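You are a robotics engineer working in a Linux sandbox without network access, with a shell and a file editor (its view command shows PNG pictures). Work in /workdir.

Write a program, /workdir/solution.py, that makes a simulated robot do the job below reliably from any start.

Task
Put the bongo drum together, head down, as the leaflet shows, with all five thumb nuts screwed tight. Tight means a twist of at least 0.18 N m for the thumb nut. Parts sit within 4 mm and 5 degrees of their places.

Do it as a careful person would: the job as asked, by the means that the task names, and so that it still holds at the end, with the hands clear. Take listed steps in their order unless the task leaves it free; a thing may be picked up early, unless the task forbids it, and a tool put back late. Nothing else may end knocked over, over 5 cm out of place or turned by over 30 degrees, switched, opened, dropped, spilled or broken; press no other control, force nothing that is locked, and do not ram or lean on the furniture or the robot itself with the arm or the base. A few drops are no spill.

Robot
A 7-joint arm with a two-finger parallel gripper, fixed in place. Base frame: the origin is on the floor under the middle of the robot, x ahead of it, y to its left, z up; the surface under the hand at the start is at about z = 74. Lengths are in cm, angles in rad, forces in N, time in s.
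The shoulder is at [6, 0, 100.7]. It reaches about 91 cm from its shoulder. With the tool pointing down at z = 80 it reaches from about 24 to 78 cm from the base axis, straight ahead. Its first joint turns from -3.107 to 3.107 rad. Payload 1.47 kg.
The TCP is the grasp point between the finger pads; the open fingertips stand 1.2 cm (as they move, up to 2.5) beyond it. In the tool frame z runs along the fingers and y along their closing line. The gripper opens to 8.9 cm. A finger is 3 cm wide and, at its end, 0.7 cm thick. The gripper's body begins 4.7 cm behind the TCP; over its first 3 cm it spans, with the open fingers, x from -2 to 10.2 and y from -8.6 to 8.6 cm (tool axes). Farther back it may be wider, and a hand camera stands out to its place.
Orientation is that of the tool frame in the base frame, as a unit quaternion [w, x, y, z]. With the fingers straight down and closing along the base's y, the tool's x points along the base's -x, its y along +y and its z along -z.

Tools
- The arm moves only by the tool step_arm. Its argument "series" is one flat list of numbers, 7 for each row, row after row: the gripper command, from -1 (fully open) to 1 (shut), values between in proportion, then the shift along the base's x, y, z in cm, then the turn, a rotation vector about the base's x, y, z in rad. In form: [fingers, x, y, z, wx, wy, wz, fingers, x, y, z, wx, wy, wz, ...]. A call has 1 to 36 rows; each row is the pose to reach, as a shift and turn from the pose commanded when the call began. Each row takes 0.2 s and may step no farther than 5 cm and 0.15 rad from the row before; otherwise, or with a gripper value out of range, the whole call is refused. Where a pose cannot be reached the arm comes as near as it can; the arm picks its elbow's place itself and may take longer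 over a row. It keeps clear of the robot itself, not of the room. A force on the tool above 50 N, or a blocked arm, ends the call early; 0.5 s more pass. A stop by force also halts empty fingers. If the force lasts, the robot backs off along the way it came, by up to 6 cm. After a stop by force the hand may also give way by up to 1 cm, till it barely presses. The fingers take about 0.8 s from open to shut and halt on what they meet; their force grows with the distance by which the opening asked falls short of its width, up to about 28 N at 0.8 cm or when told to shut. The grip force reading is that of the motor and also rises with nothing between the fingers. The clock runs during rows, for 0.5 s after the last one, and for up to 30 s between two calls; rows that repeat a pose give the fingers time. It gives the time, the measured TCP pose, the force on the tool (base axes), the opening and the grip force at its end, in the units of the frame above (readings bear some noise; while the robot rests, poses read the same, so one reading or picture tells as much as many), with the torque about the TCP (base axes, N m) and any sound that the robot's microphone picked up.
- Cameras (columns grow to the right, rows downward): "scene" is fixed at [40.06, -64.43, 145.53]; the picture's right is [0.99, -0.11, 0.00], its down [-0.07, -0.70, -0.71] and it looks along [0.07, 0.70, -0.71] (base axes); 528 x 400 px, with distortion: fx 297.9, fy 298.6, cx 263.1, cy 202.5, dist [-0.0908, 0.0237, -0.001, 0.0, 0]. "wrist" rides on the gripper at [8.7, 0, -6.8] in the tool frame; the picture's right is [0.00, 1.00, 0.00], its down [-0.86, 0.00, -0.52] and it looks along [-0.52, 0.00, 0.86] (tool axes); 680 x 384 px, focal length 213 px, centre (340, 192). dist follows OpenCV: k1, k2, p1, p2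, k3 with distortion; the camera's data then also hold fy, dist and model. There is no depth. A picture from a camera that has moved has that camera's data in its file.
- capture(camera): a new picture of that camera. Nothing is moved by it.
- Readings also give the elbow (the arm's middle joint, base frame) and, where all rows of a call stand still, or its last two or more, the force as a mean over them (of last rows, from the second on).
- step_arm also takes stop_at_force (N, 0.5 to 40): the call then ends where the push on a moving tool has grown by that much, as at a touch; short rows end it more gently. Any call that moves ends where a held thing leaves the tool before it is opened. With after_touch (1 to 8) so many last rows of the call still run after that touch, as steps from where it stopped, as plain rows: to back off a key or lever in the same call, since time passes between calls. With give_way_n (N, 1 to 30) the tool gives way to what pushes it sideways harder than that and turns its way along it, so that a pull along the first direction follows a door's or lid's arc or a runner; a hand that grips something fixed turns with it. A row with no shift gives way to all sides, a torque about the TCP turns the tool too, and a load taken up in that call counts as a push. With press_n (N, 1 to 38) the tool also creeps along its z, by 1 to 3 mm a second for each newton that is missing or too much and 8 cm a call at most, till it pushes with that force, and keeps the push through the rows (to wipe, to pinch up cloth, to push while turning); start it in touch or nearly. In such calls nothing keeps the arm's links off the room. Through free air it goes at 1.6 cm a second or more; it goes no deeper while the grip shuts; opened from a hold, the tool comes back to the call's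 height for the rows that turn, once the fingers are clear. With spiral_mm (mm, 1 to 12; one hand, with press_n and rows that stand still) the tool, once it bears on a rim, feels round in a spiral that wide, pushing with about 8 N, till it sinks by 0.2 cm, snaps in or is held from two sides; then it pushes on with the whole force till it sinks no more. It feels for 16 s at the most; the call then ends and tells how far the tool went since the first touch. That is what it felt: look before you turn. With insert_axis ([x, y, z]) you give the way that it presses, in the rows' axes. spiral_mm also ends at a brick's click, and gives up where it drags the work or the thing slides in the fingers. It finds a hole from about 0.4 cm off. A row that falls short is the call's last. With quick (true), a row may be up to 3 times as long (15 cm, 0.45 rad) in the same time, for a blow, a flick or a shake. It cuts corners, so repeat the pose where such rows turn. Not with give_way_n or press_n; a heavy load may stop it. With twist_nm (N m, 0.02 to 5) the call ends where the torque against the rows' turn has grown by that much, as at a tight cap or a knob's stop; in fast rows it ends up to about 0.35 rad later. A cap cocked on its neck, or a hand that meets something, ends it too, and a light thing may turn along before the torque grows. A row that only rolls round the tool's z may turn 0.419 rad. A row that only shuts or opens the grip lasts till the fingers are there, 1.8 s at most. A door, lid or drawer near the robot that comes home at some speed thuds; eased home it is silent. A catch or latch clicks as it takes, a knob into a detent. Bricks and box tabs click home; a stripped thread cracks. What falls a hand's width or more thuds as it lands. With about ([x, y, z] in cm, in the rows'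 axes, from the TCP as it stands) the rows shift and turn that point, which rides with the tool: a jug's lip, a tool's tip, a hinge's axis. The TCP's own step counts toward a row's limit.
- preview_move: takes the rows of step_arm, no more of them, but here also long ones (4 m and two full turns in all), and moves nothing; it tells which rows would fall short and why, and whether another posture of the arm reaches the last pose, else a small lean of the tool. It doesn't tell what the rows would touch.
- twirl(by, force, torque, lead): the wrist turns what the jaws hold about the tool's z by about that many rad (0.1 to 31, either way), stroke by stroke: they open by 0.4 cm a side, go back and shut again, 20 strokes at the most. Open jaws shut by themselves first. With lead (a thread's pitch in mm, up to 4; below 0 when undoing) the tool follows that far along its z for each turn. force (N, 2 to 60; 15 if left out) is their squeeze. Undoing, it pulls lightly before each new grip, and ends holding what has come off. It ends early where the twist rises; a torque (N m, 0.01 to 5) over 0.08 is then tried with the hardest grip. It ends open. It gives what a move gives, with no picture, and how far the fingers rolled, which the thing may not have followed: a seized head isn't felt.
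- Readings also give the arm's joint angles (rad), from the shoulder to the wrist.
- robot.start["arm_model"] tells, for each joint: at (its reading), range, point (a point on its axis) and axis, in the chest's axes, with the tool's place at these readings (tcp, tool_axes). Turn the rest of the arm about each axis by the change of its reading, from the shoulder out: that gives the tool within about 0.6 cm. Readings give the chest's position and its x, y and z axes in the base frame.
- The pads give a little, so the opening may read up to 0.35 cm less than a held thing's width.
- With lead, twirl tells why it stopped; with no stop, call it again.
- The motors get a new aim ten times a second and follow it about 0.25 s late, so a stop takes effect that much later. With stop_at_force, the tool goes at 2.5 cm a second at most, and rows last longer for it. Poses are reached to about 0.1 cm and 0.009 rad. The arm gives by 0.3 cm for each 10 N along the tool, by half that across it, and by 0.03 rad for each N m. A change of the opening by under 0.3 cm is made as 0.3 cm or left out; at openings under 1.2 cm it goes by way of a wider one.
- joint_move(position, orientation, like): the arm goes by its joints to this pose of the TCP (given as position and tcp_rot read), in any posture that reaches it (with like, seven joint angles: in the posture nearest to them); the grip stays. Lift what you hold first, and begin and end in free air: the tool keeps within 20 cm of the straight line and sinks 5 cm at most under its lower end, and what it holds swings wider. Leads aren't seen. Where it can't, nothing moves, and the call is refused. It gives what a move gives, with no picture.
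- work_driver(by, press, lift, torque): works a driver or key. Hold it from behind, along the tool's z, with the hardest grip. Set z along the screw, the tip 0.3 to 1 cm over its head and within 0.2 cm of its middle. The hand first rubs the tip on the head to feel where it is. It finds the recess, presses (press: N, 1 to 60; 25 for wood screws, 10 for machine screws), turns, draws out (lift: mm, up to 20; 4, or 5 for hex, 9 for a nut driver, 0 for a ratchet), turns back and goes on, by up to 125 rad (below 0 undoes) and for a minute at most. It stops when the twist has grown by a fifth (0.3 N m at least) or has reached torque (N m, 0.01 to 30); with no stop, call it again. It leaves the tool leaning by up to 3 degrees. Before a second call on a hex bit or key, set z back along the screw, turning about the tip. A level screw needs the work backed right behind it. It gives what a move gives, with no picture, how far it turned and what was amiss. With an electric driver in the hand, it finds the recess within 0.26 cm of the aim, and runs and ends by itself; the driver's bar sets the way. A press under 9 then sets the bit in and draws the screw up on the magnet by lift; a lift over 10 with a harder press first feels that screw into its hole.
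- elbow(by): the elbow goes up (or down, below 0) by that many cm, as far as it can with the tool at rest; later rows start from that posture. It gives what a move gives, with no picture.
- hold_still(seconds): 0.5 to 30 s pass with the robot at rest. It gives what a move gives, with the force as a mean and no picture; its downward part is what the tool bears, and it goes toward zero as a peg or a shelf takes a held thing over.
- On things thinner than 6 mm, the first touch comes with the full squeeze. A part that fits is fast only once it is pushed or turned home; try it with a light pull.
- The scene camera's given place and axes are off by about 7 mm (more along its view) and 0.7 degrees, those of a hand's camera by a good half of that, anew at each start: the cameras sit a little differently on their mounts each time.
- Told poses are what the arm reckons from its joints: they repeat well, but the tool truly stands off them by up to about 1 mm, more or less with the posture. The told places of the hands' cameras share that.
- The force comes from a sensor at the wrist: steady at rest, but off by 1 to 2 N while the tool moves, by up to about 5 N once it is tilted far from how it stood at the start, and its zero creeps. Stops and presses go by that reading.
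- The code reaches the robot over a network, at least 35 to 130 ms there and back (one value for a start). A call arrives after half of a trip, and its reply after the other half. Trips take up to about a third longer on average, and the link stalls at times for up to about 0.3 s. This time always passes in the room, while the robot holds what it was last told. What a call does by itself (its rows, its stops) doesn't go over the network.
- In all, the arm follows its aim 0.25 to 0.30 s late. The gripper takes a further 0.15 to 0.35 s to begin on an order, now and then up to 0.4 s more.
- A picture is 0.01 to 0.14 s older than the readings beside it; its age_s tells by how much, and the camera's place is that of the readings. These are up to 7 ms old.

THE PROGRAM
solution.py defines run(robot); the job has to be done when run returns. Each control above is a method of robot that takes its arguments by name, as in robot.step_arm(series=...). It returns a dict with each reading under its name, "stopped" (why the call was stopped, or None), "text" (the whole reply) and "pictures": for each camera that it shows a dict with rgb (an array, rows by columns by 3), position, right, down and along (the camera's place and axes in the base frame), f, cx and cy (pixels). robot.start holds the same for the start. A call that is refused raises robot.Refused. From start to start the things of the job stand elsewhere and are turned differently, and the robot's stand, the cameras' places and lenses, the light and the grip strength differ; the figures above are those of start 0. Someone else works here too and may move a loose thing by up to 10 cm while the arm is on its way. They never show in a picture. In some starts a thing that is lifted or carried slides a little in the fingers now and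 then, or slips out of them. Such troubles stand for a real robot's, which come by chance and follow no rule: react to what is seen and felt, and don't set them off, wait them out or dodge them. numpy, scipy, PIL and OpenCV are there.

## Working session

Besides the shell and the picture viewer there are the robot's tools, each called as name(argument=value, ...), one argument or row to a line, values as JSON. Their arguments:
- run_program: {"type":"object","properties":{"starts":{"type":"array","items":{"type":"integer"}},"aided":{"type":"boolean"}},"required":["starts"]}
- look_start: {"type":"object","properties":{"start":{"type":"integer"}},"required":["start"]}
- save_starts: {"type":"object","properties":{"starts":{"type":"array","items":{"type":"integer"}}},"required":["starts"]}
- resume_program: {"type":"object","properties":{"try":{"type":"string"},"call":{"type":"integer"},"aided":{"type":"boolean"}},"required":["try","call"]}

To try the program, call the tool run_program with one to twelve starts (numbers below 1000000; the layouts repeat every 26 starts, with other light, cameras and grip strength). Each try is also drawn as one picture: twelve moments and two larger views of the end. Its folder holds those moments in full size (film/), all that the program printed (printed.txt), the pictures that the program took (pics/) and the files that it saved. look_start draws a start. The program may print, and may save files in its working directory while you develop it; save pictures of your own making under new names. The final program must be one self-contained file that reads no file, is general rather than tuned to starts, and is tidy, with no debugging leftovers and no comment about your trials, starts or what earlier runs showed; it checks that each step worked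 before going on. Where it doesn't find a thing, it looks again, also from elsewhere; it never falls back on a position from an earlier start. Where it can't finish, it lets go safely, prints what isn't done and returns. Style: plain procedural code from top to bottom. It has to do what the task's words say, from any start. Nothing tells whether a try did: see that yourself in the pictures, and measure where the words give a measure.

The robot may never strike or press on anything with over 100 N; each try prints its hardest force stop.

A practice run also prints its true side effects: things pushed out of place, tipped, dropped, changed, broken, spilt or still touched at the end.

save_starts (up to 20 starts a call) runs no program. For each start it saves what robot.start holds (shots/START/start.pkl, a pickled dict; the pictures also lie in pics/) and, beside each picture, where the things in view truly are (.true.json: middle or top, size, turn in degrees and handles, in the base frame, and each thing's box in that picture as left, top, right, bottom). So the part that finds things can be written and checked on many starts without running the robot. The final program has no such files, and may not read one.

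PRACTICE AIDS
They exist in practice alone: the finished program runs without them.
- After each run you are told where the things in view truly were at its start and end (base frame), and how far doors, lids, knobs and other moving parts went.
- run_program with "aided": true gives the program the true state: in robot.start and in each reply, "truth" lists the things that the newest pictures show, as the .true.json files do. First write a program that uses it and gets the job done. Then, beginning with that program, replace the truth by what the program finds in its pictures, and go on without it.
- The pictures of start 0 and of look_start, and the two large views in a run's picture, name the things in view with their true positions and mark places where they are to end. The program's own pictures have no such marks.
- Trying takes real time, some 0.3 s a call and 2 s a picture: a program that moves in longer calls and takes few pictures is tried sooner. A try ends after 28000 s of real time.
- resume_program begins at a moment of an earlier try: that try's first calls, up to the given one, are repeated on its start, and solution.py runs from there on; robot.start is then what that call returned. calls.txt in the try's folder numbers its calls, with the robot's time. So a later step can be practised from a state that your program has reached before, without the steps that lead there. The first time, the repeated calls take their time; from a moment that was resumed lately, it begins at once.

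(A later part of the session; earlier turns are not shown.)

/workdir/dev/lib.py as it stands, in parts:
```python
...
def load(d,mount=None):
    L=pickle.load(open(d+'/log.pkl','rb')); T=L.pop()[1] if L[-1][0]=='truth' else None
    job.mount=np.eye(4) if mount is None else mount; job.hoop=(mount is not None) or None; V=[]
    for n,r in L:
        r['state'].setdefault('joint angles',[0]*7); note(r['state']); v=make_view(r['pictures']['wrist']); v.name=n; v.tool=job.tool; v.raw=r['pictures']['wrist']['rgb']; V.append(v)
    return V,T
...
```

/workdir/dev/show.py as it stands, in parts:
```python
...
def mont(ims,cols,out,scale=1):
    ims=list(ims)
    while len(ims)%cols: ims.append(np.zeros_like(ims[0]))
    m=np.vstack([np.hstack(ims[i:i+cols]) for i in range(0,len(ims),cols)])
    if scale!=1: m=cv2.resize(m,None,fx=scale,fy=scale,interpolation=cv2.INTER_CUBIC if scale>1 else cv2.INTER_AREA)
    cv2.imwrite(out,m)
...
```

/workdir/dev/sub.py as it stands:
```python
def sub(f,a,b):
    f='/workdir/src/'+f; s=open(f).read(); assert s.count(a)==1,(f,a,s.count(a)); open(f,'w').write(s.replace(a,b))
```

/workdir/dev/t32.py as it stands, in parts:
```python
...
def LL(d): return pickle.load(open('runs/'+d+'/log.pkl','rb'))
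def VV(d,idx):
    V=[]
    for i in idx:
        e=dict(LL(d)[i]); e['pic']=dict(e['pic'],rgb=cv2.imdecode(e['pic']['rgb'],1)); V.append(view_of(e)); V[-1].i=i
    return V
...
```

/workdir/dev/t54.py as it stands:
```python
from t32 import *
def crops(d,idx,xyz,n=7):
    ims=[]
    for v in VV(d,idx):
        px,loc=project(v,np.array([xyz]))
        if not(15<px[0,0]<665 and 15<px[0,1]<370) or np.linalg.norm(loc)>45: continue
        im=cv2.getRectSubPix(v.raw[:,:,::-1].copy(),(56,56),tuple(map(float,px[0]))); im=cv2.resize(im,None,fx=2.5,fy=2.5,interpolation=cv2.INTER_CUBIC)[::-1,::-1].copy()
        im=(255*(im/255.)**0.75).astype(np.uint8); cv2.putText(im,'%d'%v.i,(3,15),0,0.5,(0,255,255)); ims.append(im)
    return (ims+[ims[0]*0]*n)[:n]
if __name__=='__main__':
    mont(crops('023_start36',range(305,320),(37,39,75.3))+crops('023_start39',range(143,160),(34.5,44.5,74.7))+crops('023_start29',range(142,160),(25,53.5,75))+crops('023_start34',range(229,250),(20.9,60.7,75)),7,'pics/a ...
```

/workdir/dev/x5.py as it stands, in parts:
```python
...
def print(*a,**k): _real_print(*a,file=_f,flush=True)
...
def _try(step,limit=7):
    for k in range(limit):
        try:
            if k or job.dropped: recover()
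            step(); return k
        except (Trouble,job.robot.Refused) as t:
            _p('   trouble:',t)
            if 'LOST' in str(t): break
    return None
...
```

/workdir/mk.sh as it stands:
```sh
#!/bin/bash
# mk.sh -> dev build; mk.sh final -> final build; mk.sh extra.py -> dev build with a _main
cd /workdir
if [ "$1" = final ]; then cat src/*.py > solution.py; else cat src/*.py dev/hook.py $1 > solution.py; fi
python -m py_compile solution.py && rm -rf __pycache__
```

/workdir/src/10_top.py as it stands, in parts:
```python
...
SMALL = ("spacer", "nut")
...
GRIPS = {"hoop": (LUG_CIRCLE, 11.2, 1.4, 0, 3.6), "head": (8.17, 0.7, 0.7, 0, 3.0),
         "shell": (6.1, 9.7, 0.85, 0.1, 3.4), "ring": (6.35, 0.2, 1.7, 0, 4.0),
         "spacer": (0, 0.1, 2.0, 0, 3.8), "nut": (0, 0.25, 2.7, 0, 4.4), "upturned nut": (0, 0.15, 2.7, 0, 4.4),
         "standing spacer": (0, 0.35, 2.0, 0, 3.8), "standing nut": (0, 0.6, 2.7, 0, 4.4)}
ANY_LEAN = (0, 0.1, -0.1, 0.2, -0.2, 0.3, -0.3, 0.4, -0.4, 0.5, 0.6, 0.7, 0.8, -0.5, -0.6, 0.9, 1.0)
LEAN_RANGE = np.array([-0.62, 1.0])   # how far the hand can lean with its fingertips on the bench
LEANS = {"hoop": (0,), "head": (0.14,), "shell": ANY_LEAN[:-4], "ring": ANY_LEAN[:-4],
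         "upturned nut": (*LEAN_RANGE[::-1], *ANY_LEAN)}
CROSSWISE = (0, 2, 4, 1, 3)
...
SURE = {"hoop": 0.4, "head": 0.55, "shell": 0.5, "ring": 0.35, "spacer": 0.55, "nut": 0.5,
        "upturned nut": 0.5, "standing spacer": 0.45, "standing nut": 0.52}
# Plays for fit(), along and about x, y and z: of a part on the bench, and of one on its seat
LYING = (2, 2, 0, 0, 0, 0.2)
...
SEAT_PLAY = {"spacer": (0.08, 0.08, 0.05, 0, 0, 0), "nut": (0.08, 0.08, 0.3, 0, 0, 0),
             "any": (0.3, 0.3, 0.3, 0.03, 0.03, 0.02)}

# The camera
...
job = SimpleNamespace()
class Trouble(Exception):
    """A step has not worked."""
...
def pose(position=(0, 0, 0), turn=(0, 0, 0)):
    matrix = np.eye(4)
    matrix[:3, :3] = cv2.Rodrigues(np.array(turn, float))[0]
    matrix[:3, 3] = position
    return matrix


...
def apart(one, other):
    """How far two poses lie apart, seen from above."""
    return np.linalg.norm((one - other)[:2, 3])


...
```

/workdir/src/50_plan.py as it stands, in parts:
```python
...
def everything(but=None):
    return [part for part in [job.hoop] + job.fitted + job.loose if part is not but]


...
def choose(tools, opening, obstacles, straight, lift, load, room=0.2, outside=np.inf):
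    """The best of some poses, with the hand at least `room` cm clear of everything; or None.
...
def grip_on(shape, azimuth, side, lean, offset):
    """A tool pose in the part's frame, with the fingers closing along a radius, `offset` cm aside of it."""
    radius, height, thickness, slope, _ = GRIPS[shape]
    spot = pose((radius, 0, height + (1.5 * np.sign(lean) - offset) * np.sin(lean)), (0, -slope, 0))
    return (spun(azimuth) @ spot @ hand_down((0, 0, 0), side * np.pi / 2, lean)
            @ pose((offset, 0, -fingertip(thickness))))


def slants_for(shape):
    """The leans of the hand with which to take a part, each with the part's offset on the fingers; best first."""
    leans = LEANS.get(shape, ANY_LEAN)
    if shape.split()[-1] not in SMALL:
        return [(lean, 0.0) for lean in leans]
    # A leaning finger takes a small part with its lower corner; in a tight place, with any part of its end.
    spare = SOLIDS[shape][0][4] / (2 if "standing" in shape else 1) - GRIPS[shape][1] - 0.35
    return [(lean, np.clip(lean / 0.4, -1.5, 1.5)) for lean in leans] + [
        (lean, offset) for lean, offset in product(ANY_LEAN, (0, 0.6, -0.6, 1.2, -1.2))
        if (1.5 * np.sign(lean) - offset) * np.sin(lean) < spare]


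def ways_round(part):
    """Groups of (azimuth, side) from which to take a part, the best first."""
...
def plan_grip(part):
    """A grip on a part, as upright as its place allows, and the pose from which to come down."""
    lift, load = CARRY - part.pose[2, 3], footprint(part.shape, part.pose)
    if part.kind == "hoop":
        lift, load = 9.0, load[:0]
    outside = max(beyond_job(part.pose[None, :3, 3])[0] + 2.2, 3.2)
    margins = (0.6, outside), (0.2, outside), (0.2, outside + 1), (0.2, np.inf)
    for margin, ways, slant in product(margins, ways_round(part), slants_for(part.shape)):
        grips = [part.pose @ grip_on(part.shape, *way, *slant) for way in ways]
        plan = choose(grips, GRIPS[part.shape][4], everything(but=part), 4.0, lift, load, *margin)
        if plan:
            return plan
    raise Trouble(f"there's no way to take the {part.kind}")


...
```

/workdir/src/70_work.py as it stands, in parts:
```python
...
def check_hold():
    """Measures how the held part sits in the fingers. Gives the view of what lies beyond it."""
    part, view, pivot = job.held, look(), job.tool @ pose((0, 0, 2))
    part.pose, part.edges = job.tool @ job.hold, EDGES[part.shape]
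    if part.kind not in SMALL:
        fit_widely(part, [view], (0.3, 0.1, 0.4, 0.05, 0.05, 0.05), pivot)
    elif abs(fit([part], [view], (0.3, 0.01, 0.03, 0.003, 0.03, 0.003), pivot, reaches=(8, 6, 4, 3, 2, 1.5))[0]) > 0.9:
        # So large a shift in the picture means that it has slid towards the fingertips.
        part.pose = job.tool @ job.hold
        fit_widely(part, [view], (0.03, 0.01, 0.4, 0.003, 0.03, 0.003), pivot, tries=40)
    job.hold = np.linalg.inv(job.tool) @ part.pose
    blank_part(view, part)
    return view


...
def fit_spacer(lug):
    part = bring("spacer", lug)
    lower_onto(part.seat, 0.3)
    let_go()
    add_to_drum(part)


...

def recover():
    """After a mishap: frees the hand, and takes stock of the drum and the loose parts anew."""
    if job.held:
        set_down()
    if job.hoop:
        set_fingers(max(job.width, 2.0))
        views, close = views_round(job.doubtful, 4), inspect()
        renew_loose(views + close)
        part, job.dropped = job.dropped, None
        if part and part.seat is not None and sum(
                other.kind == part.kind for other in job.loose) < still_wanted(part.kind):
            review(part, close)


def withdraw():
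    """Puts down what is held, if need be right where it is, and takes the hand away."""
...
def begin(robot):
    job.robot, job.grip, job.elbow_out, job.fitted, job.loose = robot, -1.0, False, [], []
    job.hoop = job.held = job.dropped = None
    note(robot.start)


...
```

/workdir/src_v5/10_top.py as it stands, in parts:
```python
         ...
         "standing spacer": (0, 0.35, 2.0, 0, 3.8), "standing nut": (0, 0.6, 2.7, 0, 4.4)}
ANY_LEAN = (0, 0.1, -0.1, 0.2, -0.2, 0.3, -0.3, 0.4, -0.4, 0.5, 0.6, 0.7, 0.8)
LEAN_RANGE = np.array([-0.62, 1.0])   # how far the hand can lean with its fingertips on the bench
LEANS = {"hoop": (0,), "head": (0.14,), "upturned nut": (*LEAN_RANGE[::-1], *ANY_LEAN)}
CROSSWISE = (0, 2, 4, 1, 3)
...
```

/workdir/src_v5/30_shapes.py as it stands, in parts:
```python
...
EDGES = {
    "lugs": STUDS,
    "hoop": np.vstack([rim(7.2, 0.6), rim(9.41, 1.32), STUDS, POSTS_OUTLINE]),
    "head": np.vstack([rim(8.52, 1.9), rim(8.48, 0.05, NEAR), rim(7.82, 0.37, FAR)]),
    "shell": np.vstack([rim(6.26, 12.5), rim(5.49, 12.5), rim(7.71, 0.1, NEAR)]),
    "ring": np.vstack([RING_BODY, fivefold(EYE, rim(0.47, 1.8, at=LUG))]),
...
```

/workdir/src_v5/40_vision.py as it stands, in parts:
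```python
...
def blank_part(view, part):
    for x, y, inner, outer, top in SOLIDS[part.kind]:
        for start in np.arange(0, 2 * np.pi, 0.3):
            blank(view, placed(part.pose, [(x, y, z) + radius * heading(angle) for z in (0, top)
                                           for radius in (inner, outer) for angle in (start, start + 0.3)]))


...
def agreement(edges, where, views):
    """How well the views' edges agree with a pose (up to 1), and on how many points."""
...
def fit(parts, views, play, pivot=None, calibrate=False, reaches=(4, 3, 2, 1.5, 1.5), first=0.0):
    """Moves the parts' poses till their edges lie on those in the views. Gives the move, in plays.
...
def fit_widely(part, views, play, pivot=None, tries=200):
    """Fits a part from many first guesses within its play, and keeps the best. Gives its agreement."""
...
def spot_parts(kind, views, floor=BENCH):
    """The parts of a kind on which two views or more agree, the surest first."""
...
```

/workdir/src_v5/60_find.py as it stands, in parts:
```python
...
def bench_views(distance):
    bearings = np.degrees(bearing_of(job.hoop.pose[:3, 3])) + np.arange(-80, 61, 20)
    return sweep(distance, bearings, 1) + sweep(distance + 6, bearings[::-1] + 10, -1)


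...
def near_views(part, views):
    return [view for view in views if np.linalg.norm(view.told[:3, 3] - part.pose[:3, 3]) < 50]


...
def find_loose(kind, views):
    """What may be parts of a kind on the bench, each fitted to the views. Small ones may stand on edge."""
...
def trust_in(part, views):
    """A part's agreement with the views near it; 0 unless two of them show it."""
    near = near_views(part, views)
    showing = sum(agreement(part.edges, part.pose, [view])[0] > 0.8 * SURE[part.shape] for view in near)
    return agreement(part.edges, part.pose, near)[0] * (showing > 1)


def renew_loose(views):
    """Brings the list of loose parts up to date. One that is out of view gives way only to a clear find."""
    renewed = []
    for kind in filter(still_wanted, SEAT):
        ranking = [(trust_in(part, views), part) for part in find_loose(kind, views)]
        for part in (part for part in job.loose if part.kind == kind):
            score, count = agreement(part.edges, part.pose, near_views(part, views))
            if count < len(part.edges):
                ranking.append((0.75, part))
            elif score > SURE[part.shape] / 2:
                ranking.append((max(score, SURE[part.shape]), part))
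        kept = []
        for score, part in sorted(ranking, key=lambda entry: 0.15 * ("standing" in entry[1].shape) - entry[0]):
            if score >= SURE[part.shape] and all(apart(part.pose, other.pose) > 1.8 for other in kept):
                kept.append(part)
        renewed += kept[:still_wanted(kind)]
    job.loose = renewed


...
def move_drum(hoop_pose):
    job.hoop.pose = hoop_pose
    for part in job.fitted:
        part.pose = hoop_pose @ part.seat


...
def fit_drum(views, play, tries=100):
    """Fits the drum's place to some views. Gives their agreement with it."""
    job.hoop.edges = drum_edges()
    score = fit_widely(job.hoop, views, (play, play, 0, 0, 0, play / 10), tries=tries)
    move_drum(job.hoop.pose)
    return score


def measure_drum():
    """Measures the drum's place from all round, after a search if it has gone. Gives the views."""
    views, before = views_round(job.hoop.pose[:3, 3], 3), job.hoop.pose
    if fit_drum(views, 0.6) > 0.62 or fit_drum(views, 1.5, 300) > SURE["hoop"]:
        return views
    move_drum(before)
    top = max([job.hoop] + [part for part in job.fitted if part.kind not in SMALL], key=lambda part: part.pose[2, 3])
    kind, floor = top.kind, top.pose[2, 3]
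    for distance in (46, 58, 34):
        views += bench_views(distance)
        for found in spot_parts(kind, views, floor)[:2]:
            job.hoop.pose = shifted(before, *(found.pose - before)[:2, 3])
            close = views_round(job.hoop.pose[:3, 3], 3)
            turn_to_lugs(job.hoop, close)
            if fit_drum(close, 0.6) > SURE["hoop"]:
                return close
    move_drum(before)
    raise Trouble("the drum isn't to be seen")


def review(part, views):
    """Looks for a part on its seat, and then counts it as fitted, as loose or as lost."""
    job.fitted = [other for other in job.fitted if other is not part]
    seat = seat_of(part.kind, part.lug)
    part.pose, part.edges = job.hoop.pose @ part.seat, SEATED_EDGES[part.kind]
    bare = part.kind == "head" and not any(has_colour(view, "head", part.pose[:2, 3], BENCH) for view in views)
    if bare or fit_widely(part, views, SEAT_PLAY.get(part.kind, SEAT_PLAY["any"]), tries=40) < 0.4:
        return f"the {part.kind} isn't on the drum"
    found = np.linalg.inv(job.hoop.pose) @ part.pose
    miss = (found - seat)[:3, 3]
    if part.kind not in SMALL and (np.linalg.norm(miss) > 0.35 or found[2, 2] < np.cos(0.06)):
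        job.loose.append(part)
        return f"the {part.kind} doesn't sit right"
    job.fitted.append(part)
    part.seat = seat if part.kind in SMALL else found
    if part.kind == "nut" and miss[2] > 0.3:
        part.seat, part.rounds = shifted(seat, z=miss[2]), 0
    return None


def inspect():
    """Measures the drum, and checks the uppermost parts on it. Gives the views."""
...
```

View /workdir/pics/a.png

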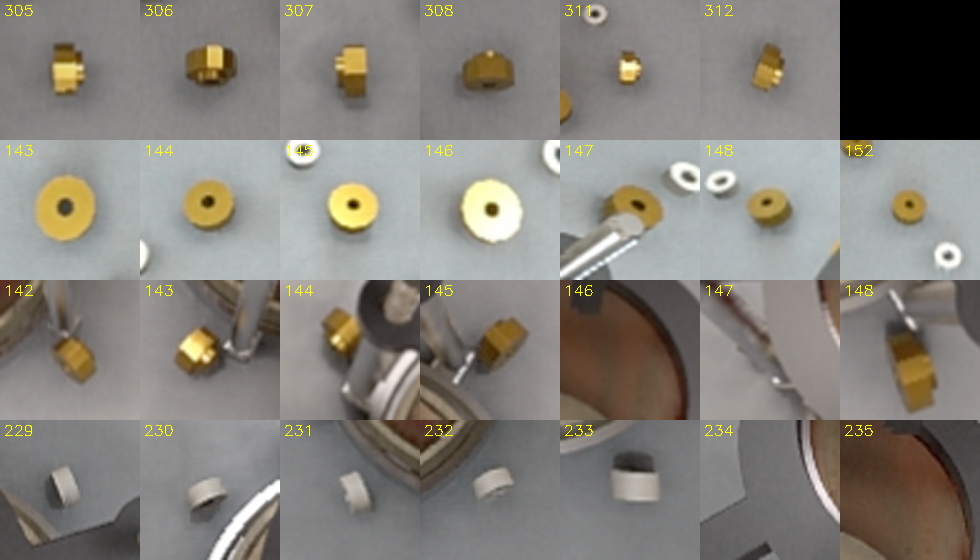

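```bash
cd /workdir/dev; python - <<'E'
from sub import sub
sub('60_find.py','''def renew_loose(views):
    """Brings the list of loose parts up to date. One that is out of view gives way only to a clear find."""
    renewed = []
''','''def past_drum(view):
    """A copy of a view, with what the drum hides marked as hidden."""
    view = SimpleNamespace(**{**vars(view), "open": view.open.copy()})
    for part in [job.hoop] + job.fitted:
        blank_part(view, part)
    return view


def renew_loose(views):
    """Brings the list of loose parts up to date. One that is out of view gives way only to a clear find."""
    renewed, views = [], list(map(past_drum, views))
''')
E
cat > t55.py <<'E'
# replay of the first renew_loose of every recover event of a stress run; compares with the run's own result
from t32 import *
import re
from multiprocessing import Pool
def one(d):
    txt=open(f'runs/{d}/out.txt').read(); tags=re.findall(r"===== \('(\w+)'.* after call (\d+)",txt); out=[]; tot=0
    for (t,n),(t2,n2) in zip(tags,tags[1:]):
        n,n2=int(n),int(n2)
        if t!='recover' or n==n2: continue
        S=pickle.load(open(f'runs/{d}/state{n}.pkl','rb'))
        if S['held']: continue
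        E=LL(d); idx=[i for i,e in enumerate(E) if n<e['n']<=n2][:7]
        if len(idx)<7 or idx[-1]+1>=len(E) or 'views_round' not in E[idx[-1]]['where']: continue
        job.__dict__.update(S); job.held=None; V=VV(d,idx); move_drum(E[idx[-1]+1]['parts'][0][1]); renew_loose(V); tot+=1
        old=[(k,p) for k,p in E[idx[-1]+1]['parts'][1+len(job.fitted):]]
        T=[np.array(t['centre']) for i in range(idx[0],min(idx[-1]+3,len(E))) for t in E[i]['truth'] or [] if 'nut' in t['name'] or 'spacer' in t['name']]
        tr=lambda w:'?' if not T else 'T' if min(np.linalg.norm(c[:2]-w[:2,3]) for c in T)<1 else 'F'
        a=[(p.shape,*p.pose[:2,3].round(1).tolist(),tr(p.pose)) for p in job.loose if not any(p.kind==k and apart(p.pose,o)<1 for k,o in old)]
        b=[(k,*o[:2,3].round(1).tolist(),tr(o)) for k,o in old if not any(p.kind==k and apart(p.pose,o)<1 for p in job.loose)]
        if a or b: out.append(f'{d[9:]} {n} new {a} old {b}')
    return out+[f'{d[9:]}: {tot} events']
if __name__=='__main__':
    with Pool(os.cpu_count() if 0 else 3) as p:
        for o in p.imap(one,[d[5:] for d in sys.argv[1:]]): print(*o,sep='\n',flush=True)
E
sed -i 's/Pool(os.cpu_count() if 0 else 3)/Pool(3)/' t55.py; cd ..; nproc; timeout 570 python dev/t55.py runs/023_start{29,34,30,26,35,36} 2>&1 | cut -c1-200
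```

```text
2
29 509 new [('standing nut', 25.7, 53.2, '?')] old []
29: 16 events
34 641 new [('standing spacer', 20.9, 60.8, 'T')] old []
34 719 new [('standing spacer', 20.8, 61.0, 'T')] old []
34 806 new [('standing spacer', 20.8, 61.0, '?')] old []
34 916 new [] old [('spacer', -7.2, 83.7, 'F')]
34: 23 events
30 325 new [('standing spacer', 37.5, -29.3, 'T')] old []
30 439 new [('spacer', 43.4, -24.0, '?')] old []
30 640 new [('spacer', 43.4, -24.1, '?'), ('standing spacer', 49.4, 4.1, '?')] old []
30 728 new [('standing spacer', 37.5, -29.3, '?')] old []
30 917 new [('standing spacer', 40.2, -24.9, '?')] old []
30 944 new [('standing spacer', 40.2, -24.9, '?')] old []
30 988 new [('standing spacer', 57.6, -19.5, '?')] old []
30 1120 new [('standing spacer', 57.6, -19.5, '?')] old []
30 1148 new [('standing spacer', 57.6, -19.5, '?')] old []
30: 21 events
26 285 new [('nut', 37.5, 13.3, '?')] old []
26 434 new [('spacer', 36.4, 26.3, 'T')] old []
26 900 new [('standing spacer', 69.4, 39.5, 'F')] old []
26 955 new [('standing nut', 36.7, 20.9, 'T')] old []
26: 21 events
35 807 new [] old [('nut', 21.3, 53.7, 'T')]
35: 11 events
```

```bash
cd /workdir; cat > dev/t56.py <<'E'
from t54 import *
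ims=[]
for s,n,xy in ((26,900,(69.4,39.5)),(30,917,(40.2,-24.9)),(30,988,(57.6,-19.5)),(30,640,(49.4,4.1))):
    d=f'023_start{s}'; idx=[i for i,e in enumerate(LL(d)) if e['n']>n][:7]; ims+=crops(d,idx,(*xy,75),5)
    job.__dict__.update(pickle.load(open(f'runs/{d}/state{n}.pkl','rb'))); V=list(map(past_drum,VV(d,idx)))
    for p in find_loose('spacer',V):
        if np.linalg.norm(p.pose[:2,3]-xy)<1.5: print(s,p.shape,round(trust_in(p,V),2),[(round(float(a),2),b) for a,b in (agreement(p.edges,p.pose,[v]) for v in near_views(p,V))])
mont(ims,10,'pics/a.png')
E
python dev/t56.py
```

```text
30 standing spacer 0.46 [(0.72, 47), (0.48, 36), (-0.13, 43), (0.54, 74), (0.0, 0), (0.0, 0), (0.0, 0)]
30 standing spacer 0.56 [(0.63, 36), (0.64, 36), (0.45, 48), (0.47, 64), (0.4, 20), (0.0, 0), (0.0, 0)]
30 standing spacer 0.52 [(0.56, 70), (0.43, 68), (0.55, 38), (0.63, 36), (0.0, 0), (0.37, 66), (0.0, 0)]
```

View /workdir/pics/a.png

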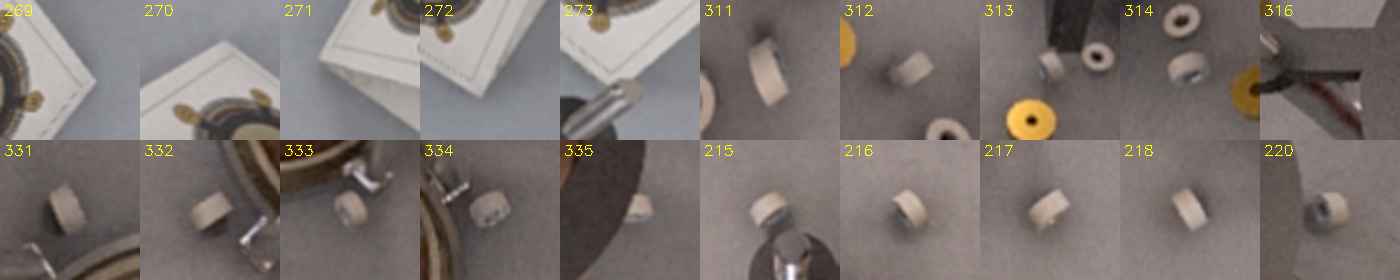

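```bash
cd /workdir/dev; python - <<'E'
from sub import sub
sub('70_work.py','''def recover():
    """After a mishap: frees the hand, and takes stock of the drum and the loose parts anew."""''','''def recover(in_a_row):
    """After a mishap: frees the hand, and takes stock of the drum and the loose parts anew."""''')
sub('70_work.py','''        renew_loose(views + close)
''','''        renew_loose(views + close + (bench_views(46) if in_a_row == 3 else []))
''')
sub('70_work.py','''                recover()
''','''                recover(in_a_row)
''')
E
sed -i 's/if k or job.dropped: recover()/if k or job.dropped: recover(k)/' x5.py; cd ..; timeout 575 python dev/t55.py runs/023_start{28,39,50,36} runs/020_start4{1,2,5,9} 2>&1 | cut -c1-200
```

```text
28 1125 new [('standing nut', 36.5, 47.3, 'T')] old []
28: 19 events
39: 15 events
50 442 new [('standing spacer', 21.2, 52.4, 'T')] old []
50 1179 new [('standing spacer', 19.0, 49.3, '?')] old []
50 1224 new [('spacer', 13.3, 46.0, '?')] old []
50: 21 events
36 201 new [('head', 17.9, 51.6, '?')] old []
36 1182 new [('spacer', 26.7, 57.4, 'T')] old []
36 1209 new [('spacer', 26.7, 57.4, 'T')] old []
36: 24 events
41: 3 events
42: 4 events
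45 207 new [('spacer', 37.8, 30.6, 'T')] old []
45: 2 events
49: 4 events
```

```bash
cd /workdir; for s in 36 26 50; do echo == $s; awk '/SHIFT/{f=1} f&&/SHIFT|TROUBLE|RESULT|=====|fitW (hoop|head)/{print} f&&/RESULT/{exit}' runs/023_start$s/out.txt | cut -c1-150 | head -16; done
```

```text
== 36
SHIFT shell 3.4
      fitW hoop  1 at [15.39 53.78 74.  ] tilt [0. 0.] d [ 0. -0. -0.] [-0.  0.  0.] agree [-0.01 81.  ]
TROUBLE the drum isn't where it was tep>fit_big_part>bring>line_up
===== ('recover',) after call 98 real 289
      fitW hoop  3 at [16.56 52.93 74.  ] tilt [-0. -0.] d [ 1.16 -0.85  0.  ] [ 0.  -0.  -7.7] agree [  0.27 668.  ]
      fitW hoop  3 at [18.02 50.82 74.  ] tilt [-0.  0.] d [ 1.47 -2.1   0.  ] [-0.   0.   5.2] agree [  0.46 665.  ]
      fitW head  3 at [17.81 51.14 74.64] tilt [ 2.6 -2. ] d [-0.21  0.31  0.05] [2.  2.3 0. ] agree [  0.85 509.  ]
TROUBLE the head doesn't sit right recover>inspect
===== ('recover',) after call 120 real 350
      fitW hoop  3 at [17.65 51.23 74.  ] tilt [-0.  0.] d [-0.37  0.41 -0.  ] [-0.   0.   2.7] agree [  0.73 919.  ]
      fitW head  7 at [17.85 51.63 74.  ] tilt [0. 0.] d [ 0.12  0.02 -0.  ] [-0.  0. -0.] agree [   0.83 1158.  ]
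===== ('fit_big_part', 'shell') after call 135 real 443
      fitW hoop  1 at [17.64 51.24 74.  ] tilt [-0.  0.] d [-0.01  0.01 -0.  ] [-0. -0. -0.] agree [ 0.54 92.  ]
      fitW hoop  1 at [17.67 51.24 74.  ] tilt [-0.  0.] d [0.03 0.   0.  ] [-0.  0.  0.] agree [  0.74 111.  ]
      fitW hoop  3 at [17.62 51.24 74.  ] tilt [-0.  0.] d [-0.05 -0.01 -0.  ] [-0.  -0.   0.1] agree [  0.74 462.  ]
RESULT big shell 2
== 26
SHIFT head 3.9
      fitW head  1 at [47.03 29.8  93.31] tilt [ 0.6 -0.2] d [-0.07  0.03 -0.  ] [0.1 0.6 0.1] agree [  0.88 124.  ] hold [-0.14  8.13  3.4 ]
      fitW hoop  1 at [44.58 26.79 74.  ] tilt [0. 0.] d [-0.  0.  0.] [-0. -0.  0.] agree [ 0.15 86.  ]
TROUBLE the drum isn't where it was tep>fit_big_part>bring>line_up
===== ('recover',) after call 55 real 229
      fitW head  1 at [18.18 39.56 93.25] tilt [-0.3  0.3] d [ 0.05  0.07 -0.04] [-0.1 -0.2  0.1] agree [  0.84 126.  ] hold [-0.11  8.22  3.44]
      fitW hoop  3 at [45.36 27.34 74.  ] tilt [-0.  0.] d [0.78 0.56 0.  ] [-0.  -0.   3.8] agree [  0.17 933.  ]
      fitW hoop  3 at [47.56 29.89 74.  ] tilt [0. 0.] d [2.19 2.54 0.  ] [ 0.   0.  -2.1] agree [  0.42 883.  ]
      fitW head  7 at [17.91 39.56 74.  ] tilt [ 0. -0.] d [-0.04 -0.01 -0.  ] [ 0.  0. -0.] agree [   0.93 1047.  ]
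===== ('fit_big_part', 'head') after call 77 real 381
      fitW head  1 at [17.93 39.55 74.  ] tilt [ 0. -0.] d [ 0.02 -0.01 -0.  ] [0. 0. 0.] agree [  0.92 157.  ]
      fitW head  1 at [17.94 39.6  74.  ] tilt [0. 0.] d [0.01 0.05 0.  ] [-0.  0.  0.] agree [  0.88 133.  ]
      fitW head  1 at [17.93 39.53 78.  ] tilt [ 0.2 -0. ] d [ 0.04 -0.12  0.  ] [ 0.1  0.1 -0.6] agree [  0.84 122.  ] hold [-0.21  8.15  3.36]
      fitW head  1 at [47.6  29.9  93.25] tilt [ 0.1 -0.2] d [-0.05  0.01 -0.04] [ 0.1  0.1 -0. ] agree [  0.86 122.  ] hold [-0.22  8.1   3.4 ]
      fitW hoop  1 at [47.57 29.89 74.  ] tilt [0. 0.] d [ 0.01  0.   -0.  ] [-0.  0.  0.] agree [  0.29 102.  ]
TROUBLE the drum isn't where it was tep>fit_big_part>bring>line_up
== 50
SHIFT head 4.8
      fitW head  1 at [ 3.76 55.   93.28] tilt [-0.3  0.1] d [-0.    0.02 -0.04] [-0.  -0.1 -0.1] agree [  0.8 125. ] hold [-0.09 -8.03  3.4 ]
      fitW hoop  1 at [ 1.39 59.23 74.  ] tilt [ 0. -0.] d [ 0.  0. -0.] [-0. -0. -0.] agree [  0.1 103. ]
TROUBLE the drum isn't where it was tep>fit_big_part>bring>line_up
===== ('recover',) after call 70 real 234
      fitW head  1 at [-22.19  33.86  93.36] tilt [-0.3 -0.2] d [0.02 0.04 0.08] [ 0.5 -0.1 -0.1] agree [  0.8 126. ] hold [-0.07 -7.99  3.32]
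      fitW hoop  3 at [ 2.45 58.14 74.  ] tilt [-0. -0.] d [ 1.06 -1.09  0.  ] [ 0.  -0.  -8.1] agree [  0.16 927.  ]
      fitW hoop  3 at [ 3.59 55.61 74.  ] tilt [-0.  0.] d [ 1.15 -2.54  0.  ] [-0.   0.   6.1] agree [  0.44 831.  ]
      fitW head  6 at [-22.32  33.67  74.  ] tilt [-0.  0.] d [ 0.02 -0.17 -0.  ] [-0. -0.  0.] agree [  0.84 861.  ]
===== ('fit_big_part', 'head') after call 94 real 382
      fitW head  1 at [-22.33  33.68  74.  ] tilt [-0.  0.] d [-0.01  0.02  0.  ] [-0.  0.  0.] agree [  0.86 159.  ]
      fitW head  1 at [-22.3   33.67  74.  ] tilt [0. 0.] d [ 0.03 -0.01  0.  ] [-0.  0.  0.] agree [  0.82 132.  ]
      fitW head  1 at [-22.24  33.79  77.99] tilt [-0.1  0.1] d [0.02 0.18 0.02] [-0.1  0.1 -0.6] agree [  0.83 121.  ] hold [-0.08 -8.04  3.36]
      fitW head  1 at [ 3.49 55.59 93.27] tilt [-0.2  0.3] d [-0.08 -0.03 -0.01] [-0.  -0.3  0.4] agree [  0.79 125.  ] hold [-0.15 -8.08  3.36]
      fitW hoop  1 at [ 3.59 55.6  74.  ] tilt [-0.  0.] d [-0.   -0.01 -0.  ] [ 0. -0.  0.] agree [  0.24 101.  ]
TROUBLE the drum isn't where it was tep>fit_big_part>bring>line_up
```

```bash
cd /workdir
python - <<'E'
import re,glob,numpy as np
A=[]
for f in glob.glob('runs/019_*/out.txt')+glob.glob('runs/020_*/out.txt'):
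    for ln in open(f):
        m=re.match(r'\s+fitW hoop  3 at.* d \[([^\]]*)\].*agree \[\s*([-\d.]+)',ln)
        if m: A.append((float(m[2]),np.linalg.norm(np.array(m[1].split(),float)),f[5:16]))
A.sort(); print(len(A),np.percentile([a[0] for a in A],[0,1,5,25,50,100]).round(2)); print([(a,round(float(b),2),c) for a,b,c in A[:14]])
E
for s in 28 29 30 34 35 39; do echo -n "$s: "; awk '/SHIFT/{f=1} f&&/SHIFT|fitW hoop  3/{print} f&&/RESULT/{exit}' runs/023_start$s/out.txt | sed 's/.*fitW.* d \(\[[^]]*\]\).*agree/\1/' | tr -s ' ' | tr '\n' ';'; echo; done
```

```text
486 [0.11 0.62 0.68 0.72 0.76 0.86]
[(0.11, 0.37, '019_start7/'), (0.28, 1.74, '019_start7/'), (0.5, 0.55, '019_start3/'), (0.51, 0.67, '019_start24'), (0.62, 0.01, '019_start24'), (0.62, 0.09, '019_start24'), (0.63, 0.98, '020_start45'), (0.65, 0.05, '020_start42'), (0.65, 1.05, '019_start8/'), (0.66, 0.05, '019_start4/'), (0.67, 0.01, '019_start0/'), (0.67, 0.06, '019_start2/'), (0.67, 0.07, '019_start4/'), (0.68, 0.01, '019_start0/')]
28: SHIFT ring 4.1;[-0.21 -1.39 -0. ] [ 0.13 472. ];[-0.13 -1.78 0. ] [ 0.33 407. ];[ 0.02 -0.03 -0. ] [ 0.75 471. ];[-0.01 0.04 -0. ] [ 0.72 1181. ];
29: SHIFT head 3.7;[-1.93 -1.05 -0. ] [ 0.3 935. ];[-1.25 -0.8 0. ] [ 0.76 930. ];[ 0.05 -0.01 0. ] [ 0.75 656. ];
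30: SHIFT shell 5.6;[ 0.24 -0.55 0. ] [ 0.12 670. ];[-4.13 1.39 0. ] [ 0.22 559. ];[-0.08 0.02 -0. ] [ 0.7 668. ];[0.08 0.06 0. ] [ 0.71 496. ];
34: SHIFT ring 8.9;[-0.82 -1.32 -0. ] [ 0.15 438. ];[-0.02 -0.01 -0. ] [ 0.15 438. ];[ 0.06 -0.13 -0. ] [ 0.79 490. ];[0.08 0.05 0. ] [ 0.7 1157. ];
35: SHIFT head 4.0;[-0.77 0.9 0. ] [ 0.18 937. ];[-2.63 2.46 0. ] [ 0.39 922. ];[0.2 0.24 0. ] [ 0.79 942. ];[ 0. -0. 0.] [ 0.77 655. ];
39: SHIFT shell 8.0;[-0.76 -0.09 0. ] [ -0. 685.];[-3.46 4.28 0. ] [ 0.25 656. ];[ 0.06 -0.13 0. ] [ 0.77 643. ];[-0.01 -0.01 -0. ] [ 0.79 461. ];
```

```bash
cd /workdir/dev; python - <<'E'
from sub import sub
sub('60_find.py','''    if fit_drum(views, 0.6) > 0.62 or fit_drum(views, 1.5, 300) > SURE["hoop"]:
        return views
''','''    if fit_drum(views, 0.6) > 0.62 or fit_drum(views, 1.5, 300) > 0.58:
        return views
''')
sub('60_find.py','''    for distance in (46, 58, 34):
        views += bench_views(distance)
        for found''','''    for distance in (None, 46, 58, 34):
        views += bench_views(distance) if distance else []
        for found''')
E
cat > t57.py <<'E'
from t32 import *
import re
for s in (36,26,50,28,30,34,35,39):
    d=f'023_start{s}'; txt=open(f'runs/{d}/out.txt').read(); txt=txt[txt.index('SHIFT'):]; n=int(re.search(r"===== \('recover.* after call (\d+)",txt)[1])
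    job.__dict__.update(pickle.load(open(f'runs/{d}/state{n}.pkl','rb'))); job.held=None; E=LL(d)
    idx=[i for i,e in enumerate(E) if e['n']>n and 'views_round' in e['where']][4:7]; V=VV(d,idx)
    top = max([job.hoop] + [part for part in job.fitted if part.kind not in SMALL], key=lambda part: part.pose[2, 3])
    print(s,top.kind,[p.pose[:2,3].round(1) for p in spot_parts(top.kind,V,top.pose[2,3])],'true',E[-1]['parts'][0][1][:2,3].round(1))
E
cd ..; python dev/t57.py
```

```text
36 head [array([17.8, 51.6])] true [17.6 51.2]
26 hoop [array([47. , 29.6])] true [47.1 29.7]
50 hoop [array([ 3.6, 55.1])] true [ 3.7 55. ]
28 shell [array([23.1, 55.4])] true [23.2 55.3]
30 head [array([ 49.9, -11.4])] true [ 49.7 -11.3]
34 shell [array([ 9.8, 58.1])] true [ 9.9 57.9]
35 hoop [array([24., 52.])] true [23.9 52.1]
39 head [array([12.1, 55.7])] true [12.3 55.4]
```

```bash
cd /workdir; awk 'length>118{print FILENAME":"FNR": "length}' src/*.py; (timeout 560 python dev/t9.py 0 1 2 4 5 6 7 8 9 10 11 12 > /tmp/m1.txt 2>&1 &) ; timeout 560 python dev/t9.py 13 14 15 16 17 18 19 20 21 22 23 24 25 > /tmp/m2.txt 2>&1; sleep 5; cat /tmp/m1.txt /tmp/m2.txt | grep -v "^The drum is" | cut -c1-170
```

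```text
src/70_work.py:45: 119
0 calls 312 joint 111 pull 0.0  4s
1 calls 322 joint 122 pull 0.0 sh:r78,l0.3,g10.0 7s
2 calls 323 joint 123 pull 0.0 indirect r59 b46>r59 b46 4s
4 calls 341 joint 117 pull 0.0 sp:r17,l0.4,g5.3 nu:r21,l0.3,g10.0 11s
5 calls 342 joint 130 pull 0.0 indirect r59 b46>r59 b46 sp:r79,l0.3,g10.0 5s
6 calls 346 joint 122 pull 0.0 sp:r24,l0.2,g10.0 sp:r20,l0.3,g4.1 11s
7 calls 340 joint 127 pull 0.0 indirect r59 b46>r59 b46 nu:r32,l0.2,g0.9 4s
8 calls 350 joint 128 pull 4.5 indirect r59 b46>r59 b46 nu:r78,l0.3,g10.0 nu:r41,l-0.0,g0.9 6s
9 calls 370 joint 134 pull 0.0 indirect r59 b46>r59 b46 ri:r80,l0.3,g10.0 nu:r44,l-0.0,g0.8 nu:r76,l0.2,g10.0 nu:r65,l0.2,g0.7 6s
10 calls 366 joint 142 pull 0.0 indirect r59 b46>r59 b46 nu:r75,l0.2,g10.0 nu:r79,l0.4,g10.0 6s
11 calls 343 joint 118 pull 0.0 sp:r44,l0.1,g1.0 nu:r83,l0.6,g10.0 nu:r70,l-0.0,g0.2 10s
12 calls 324 joint 124 pull 0.0 indirect r59 b46>r59 b46 4s
13 calls 405 joint 145 pull 0.0 indirect r43 b114>r44 b90 indirect r59 b46>r59 b46 sp:r75,l0.2,g3.1 sp:r85,l0.7,g10.0 sp:r42,l-0.1,g0.7 10s
14 calls 368 joint 132 pull 0.0 indirect r59 b46>r59 b46 sp:r79,l0.3,g10.0 7s
15 calls 344 joint 120 pull 0.0 sp:r19,l-0.3,g2.8 sp:r21,l0.3,g1.4 nu:r25,l-0.0,g0.8 9s
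16 calls 329 joint 117 pull 0.0 sh:r75,l0.2,g10.0 ri:r79,l0.2,g10.0 6s
17 calls 341 joint 117 pull 0.0 sp:r24,l0.2,g2.2 nu:r25,l0.4,g0.8 7s
18 calls 366 joint 142 pull 0.0 indirect r59 b46>r59 b46 sp:r83,l0.6,g10.0 6s
19 calls 361 joint 128 pull 4.7 ri:r81,l0.3,g10.0 sp:r45,l0.9,g0.7 nu:r48,l0.2,g0.6 6s
20 calls 354 joint 130 pull 0.0 indirect r59 b46>r59 b46 sp:r75,l0.2,g10.0 5s
21 calls 346 joint 122 pull 0.0 sp:r21,l0.3,g3.2 sp:r23,l0.2,g2.1 9s
22 calls 352 joint 128 pull 0.0 indirect r59 b46>r59 b46 5s
23 calls 322 joint 122 pull 0.0 indirect r59 b46>r59 b46 4s
24 calls 333 joint 133 pull 0.0 indirect r59 b46>r59 b46 sp:r38,l-0.0,g0.9 4s
25 calls 346 joint 122 pull 0.0 sp:r22,l0.4,g1.7 nu:r45,l-0.0,g0.6 7s
```

```bash
cd /workdir/dev; python - <<'E'
from sub import sub
sub('10_top.py','''0.5, 0.6, 0.7, 0.8, -0.5, -0.6, 0.9, 1.0)
''','''0.5, 0.6, 0.7, 0.8)
STEEP_LEANS = (-0.5, -0.6, 0.9, 1.0)
''')
sub('10_top.py','''"head": (0.14,), "shell": ANY_LEAN[:-4], "ring": ANY_LEAN[:-4],
         "upturned''','''"head": (0.14,), "upturned''')
sub('50_plan.py','''def slants_for(shape):
    """The leans of the hand with which to take a part, each with the part's offset on the fingers; best first."""
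    leans = LEANS.get(shape, ANY_LEAN)
''','''def slants_for(shape, leans):
    """Leans of the hand with which to take a part, each with the part's offset on the fingers; the best first."""
''')
sub('50_plan.py','product(ANY_LEAN, (0, 0.6','product(leans, (0, 0.6')
sub('50_plan.py','''    for margin, ways, slant in product(margins, ways_round(part), slants_for(part.shape)):
        grips = [part.pose @ grip_on(part.shape, *way, *slant) for way in ways]
        plan = choose(grips, GRIPS[part.shape][4], everything(but=part), 4.0, lift, load, *margin)
        if plan:
            return plan
''','''    for leans in (LEANS.get(part.shape, ANY_LEAN), STEEP_LEANS):
        for margin, ways, slant in product(margins, ways_round(part), slants_for(part.shape, leans)):
            grips = [part.pose @ grip_on(part.shape, *way, *slant) for way in ways]
            plan = choose(grips, GRIPS[part.shape][4], everything(but=part), 4.0, lift, load, *margin)
            if plan:
                return plan
''')
sub('70_work.py','''    part.pose, part.edges = job.tool @ job.hold, EDGES[part.shape]
    if part.kind not in SMALL:
        fit_widely(part, [view], (0.3, 0.1, 0.4, 0.05, 0.05, 0.05), pivot)
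    elif abs(fit([part], [view], (0.3, 0.01, 0.03, 0.003, 0.03, 0.003), pivot, reaches=(8, 6, 4, 3, 2, 1.5))[0]) > 0.9:
        # So large a shift in the picture means that it has slid towards the fingertips.
        part.pose = job.tool @ job.hold
        fit_widely(part, [view], (0.03, 0.01, 0.4, 0.003, 0.03, 0.003), pivot, tries=40)
''','''    part.pose, part.edges = job.tool @ job.hold, EDGES[part.shape]
    if part.kind not in SMALL:
        fit_widely(part, [view], HELD_PLAY["big"], pivot)
    elif abs(fit([part], [view], HELD_PLAY["across"], pivot, reaches=(8, 6, 4, 3, 2, 1.5))[0]) > 0.9:
        # So large a shift in the picture means that it has slid towards the fingertips.
        part.pose = job.tool @ job.hold
        fit_widely(part, [view], HELD_PLAY["along"], pivot, tries=40)
''')
sub('10_top.py','''# Plays for fit(), along and about x, y and z: of a part on the bench, and of one on its seat''','''# Plays for fit(), along and about x, y and z: of a part on the bench, on its seat, and in the fingers''')
sub('10_top.py','''             "any": (0.3, 0.3, 0.3, 0.03, 0.03, 0.02)}
''','''             "big": (0.3, 0.3, 0.3, 0.03, 0.03, 0.02)}
HELD_PLAY = {"across": (0.3, 0.01, 0.03, 0.003, 0.03, 0.003), "along": (0.03, 0.01, 0.4, 0.003, 0.03, 0.003),
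             "big": (0.3, 0.1, 0.4, 0.05, 0.05, 0.05)}
''')
sub('60_find.py','SEAT_PLAY["any"]','SEAT_PLAY["big"]')
E
cd ..; python dev/t52.py; python dev/t9.py 19 11 9 25 | grep -v "^The drum"
```

```text
36 standing spacer [14.3 67.4] beyond 3.0 stray 6.2 lean 0.30 face 1s
26 spacer [36.4 26.3] there's no way to take the spacer 5s
30 standing spacer [ 37.5 -29.3] beyond -18.1 stray -11.1 lean 0.30 face 0s
34 standing spacer [20.9 60.8] beyond -13.8 stray -9.2 lean 0.80  0s
50 nut [ 9.7 69.9] beyond 4.2 stray 7.3 lean 0.10  8s
50 standing spacer [-7.8 73.7] beyond 7.5 stray 9.6 lean 0.30 face 1s
19 calls 360 joint 127 pull 4.7 ri:r81,l0.3,g10.0 sp:r45,l0.8,g0.7 nu:r48,l0.2,g0.6 7s
11 calls 343 joint 118 pull 0.0 sp:r44,l0.1,g1.0 nu:r83,l0.6,g10.0 nu:r70,l-0.0,g0.2 10s
9 calls 370 joint 134 pull 0.0 indirect r59 b46>r59 b46 ri:r80,l0.3,g10.0 nu:r44,l-0.0,g0.8 nu:r76,l0.2,g10.0 nu:r65,l0.2,g0.7 7s
25 calls 346 joint 122 pull 0.0 sp:r22,l0.4,g1.7 nu:r45,l-0.0,g0.6 7s
```

```bash
cd /workdir; cat dev/rs.py; for c in "30 280" "34 641" "36 924"; do set -- $c; echo "$1: refused before: $(awk -v b=$2 '/^[0-9]+ /&&$1<=b&&/REFUSED/' runs/023_start$1/out.txt | wc -l)"; grep "^$2 " runs/023_start$1/out.txt | cut -c1-110; sed -n "$(( $2 )),$(( $2+1 ))p" runs/023_start$1/calls.txt | cut -c1-100; done; grep -n "recover.*call 6[0-9][0-9]" runs/023_start34/out.txt
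```

```text
# rs.py RUN CALL [extra code] -> solution.py resumes with the saved job state
import sys,subprocess
run,call=sys.argv[1],int(sys.argv[2]); S=open(f'runs/{run}/state{call}.pkl','rb').read()
import zlib,base64
open('/tmp/rs.py','w').write(f'''
import zlib,base64
def _main(robot):
    global begin
    _b=begin
    def _bb(r):
        _b(r); S=pickle.loads(zlib.decompress(base64.b64decode({base64.b64encode(zlib.compress(S))!r})))
        for k in('tool','angles','width'): S.pop(k)
        job.__dict__.update(S); _n[0]={call}
        for p in everything()+[p for p in (job.held,job.dropped) if p]: p.__dict__.setdefault('balked',False)
        {sys.argv[3] if len(sys.argv)>3 else 'pass'}
    begin=_bb
    if 'arm_model' not in robot.start: print('no arm model')
    _run(robot)
''')
subprocess.run(['./mk.sh','/tmp/rs.py'])
30: refused before: 0
280 step_ set_fingers  t 543.4 [32.94, -38.25, 95.86] F [0.2, 0.3, 0.4] T [-0.04, 0.01, -0.01] w 0.0 q [-0.71,
280 543.4 s step_arm
281 544.8 s step_arm
34: refused before: 0
641 step_ set_fingers  t 1436.3 [21.29, 61.05, 95.96] F [0.8, -1.1, -0.6] T [0.17, 0.13, 0.01] w 0.0 q [0.83, 
641 1436.3 s step_arm
642 1437.5 s step_arm
36: refused before: 0
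924 step_ set_fingers  t 2049.9 [19.83, 59.25, 95.96] F [-0.1, 0.4, 0.1] T [-0.02, 0.01, 0.01] w 0.0 q [0.78, 
924 2049.9 s step_arm
925 2051.3 s step_arm
1018:===== ('recover',) after call 613 real 2104
1075:===== ('recover',) after call 641 real 2178
```

```bash
cd /workdir; cat > dev/rs2.py <<'E'
# rs2.py RUN:CALL ... -> resume build that only recovers the dropped part and fits it
import sys,subprocess,zlib,base64,re
D={}
for a in sys.argv[1:]:
    run,call=a.split(':'); t=float(re.search(rf'^{call} ([\d.]+) s',open(f'runs/{run}/calls.txt').read(),re.M)[1])
    D[t]=(int(call),base64.b64encode(zlib.compress(open(f'runs/{run}/state{call}.pkl','rb').read())))
open('/tmp/rs.py','w').write('import zlib,base64\n_D='+repr(D)+'''
def _main(robot):
    global next_loose
    begin(robot); call,S=_D[min(_D,key=lambda t:abs(t-robot.start['t']))]; S=pickle.loads(zlib.decompress(base64.b64decode(S)))
    for k in('tool','angles','width'): S.pop(k)
    job.__dict__.update(S); _n[0]=call; kind=job.dropped.kind; others=[p.pose for p in job.loose if p.kind==kind]; next0=next_loose
    def next_loose(kind):
        parts=[p for p in job.loose if p.kind==kind and all(apart(p.pose,o)>1.2 for o in others)]
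        if not parts: raise Trouble('LOST')
        print('target',parts[0].shape,parts[0].pose[:2,3],end='; '); return parts[0]
    for k in range(1,5):
        try: recover(k); fit_spacer(0); inspect(); print('fitted'); break
        except (Trouble,robot.Refused) as t: print(t)
    withdraw()
''')
subprocess.run(['./mk.sh','/tmp/rs.py'])
E
python dev/rs2.py 023_start30:280 023_start34:641 023_start36:924; mkdir -p /tmp/h; cd /tmp/h; python -c "
import sys; sys.path.insert(0,'/workdir'); import solution; print(list(solution._D))"; rm -rf /workdir/__pycache__
```

```text
[543.4, 1436.3, 2049.9]
```

resume_program(
  try="023_start30",
  call=280,
  aided=true,
)

```text
start 30: the program ran to its end; ended at 735 s after 94 calls; force stops 0; side effects: none; picture: runs/024_start30/film.png
truly, at the start (base frame, cm): drum hoop middle [48.8, -11.3, 82.4], turned 94.0 degrees; drum head middle [28.7, 15.1, 74.9], turned -143.0 degrees; drum shell middle [52.9, 19.5, 80.2], turned -88.0 degrees; bottom ring middle [48.5, -35.5, 74.9], turned -90.0 degrees; lug spacer middle [31.8, -17.2, 74.4], turned 18.0 degrees; lug spacer middle [23.0, -1.8, 74.4], turned -86.0 degrees; lug spacer middle [30.6, -57.6, 74.4], turned 168.0 degrees; lug spacer middle [23.0, -28.4, 74.4], turned 12.0 degrees; lug spacer middle [33.0, -38.3, 74.4], turned -134.0 degrees; thumb nut middle [23.4, -22.9, 74.7], turned 97.0 degrees; thumb nut middle [34.2, -4.9, 74.7], turned -172.0 degrees; thumb nut middle [34.1, -30.2, 74.7], turned 145.0 degrees; thumb nut middle [30.1, -43.6, 74.7], turned -130.0 degrees; thumb nut middle [24.9, -9.3, 74.7], turned -97.0 degrees
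truly, at the end (base frame, cm): drum hoop middle [48.9, -11.3, 82.4], turned 94.0 degrees; drum head middle [49.7, -11.3, 75.5], turned 125.0 degrees; drum shell middle [49.7, -11.2, 81.1], turned -145.0 degrees; bottom ring middle [50.5, -10.6, 87.1], turned -50.0 degrees; lug spacer middle [31.8, -17.2, 74.4], turned 18.0 degrees; lug spacer middle [23.0, -1.8, 74.4], turned -86.0 degrees; lug spacer middle [30.6, -57.6, 74.4], turned 168.0 degrees; lug spacer middle [23.0, -28.4, 74.4], turned 12.0 degrees; lug spacer middle [58.6, -16.8, 88.5], turned -155.0 degrees; thumb nut middle [44.3, -28.5, 74.7], turned -147.0 degrees; thumb nut middle [34.2, -4.9, 74.7], turned -172.0 degrees; thumb nut middle [34.1, -30.2, 74.7], turned 145.0 degrees; thumb nut middle [30.1, -43.6, 74.7], turned -130.0 degrees; thumb nut middle [24.9, -9.3, 74.7], turned -97.0 degrees; leaflet middle [74.9, -19.2, 87.3], turned -83.0 degrees
target standing spacer [ 37.5 -29.3]; target standing spacer [ 33.42 -37.52]; target spacer [ 35.25 -37.62]; fitted
```

```bash
cd /workdir; grep -c "_D=" solution.py
```

```text
1
```

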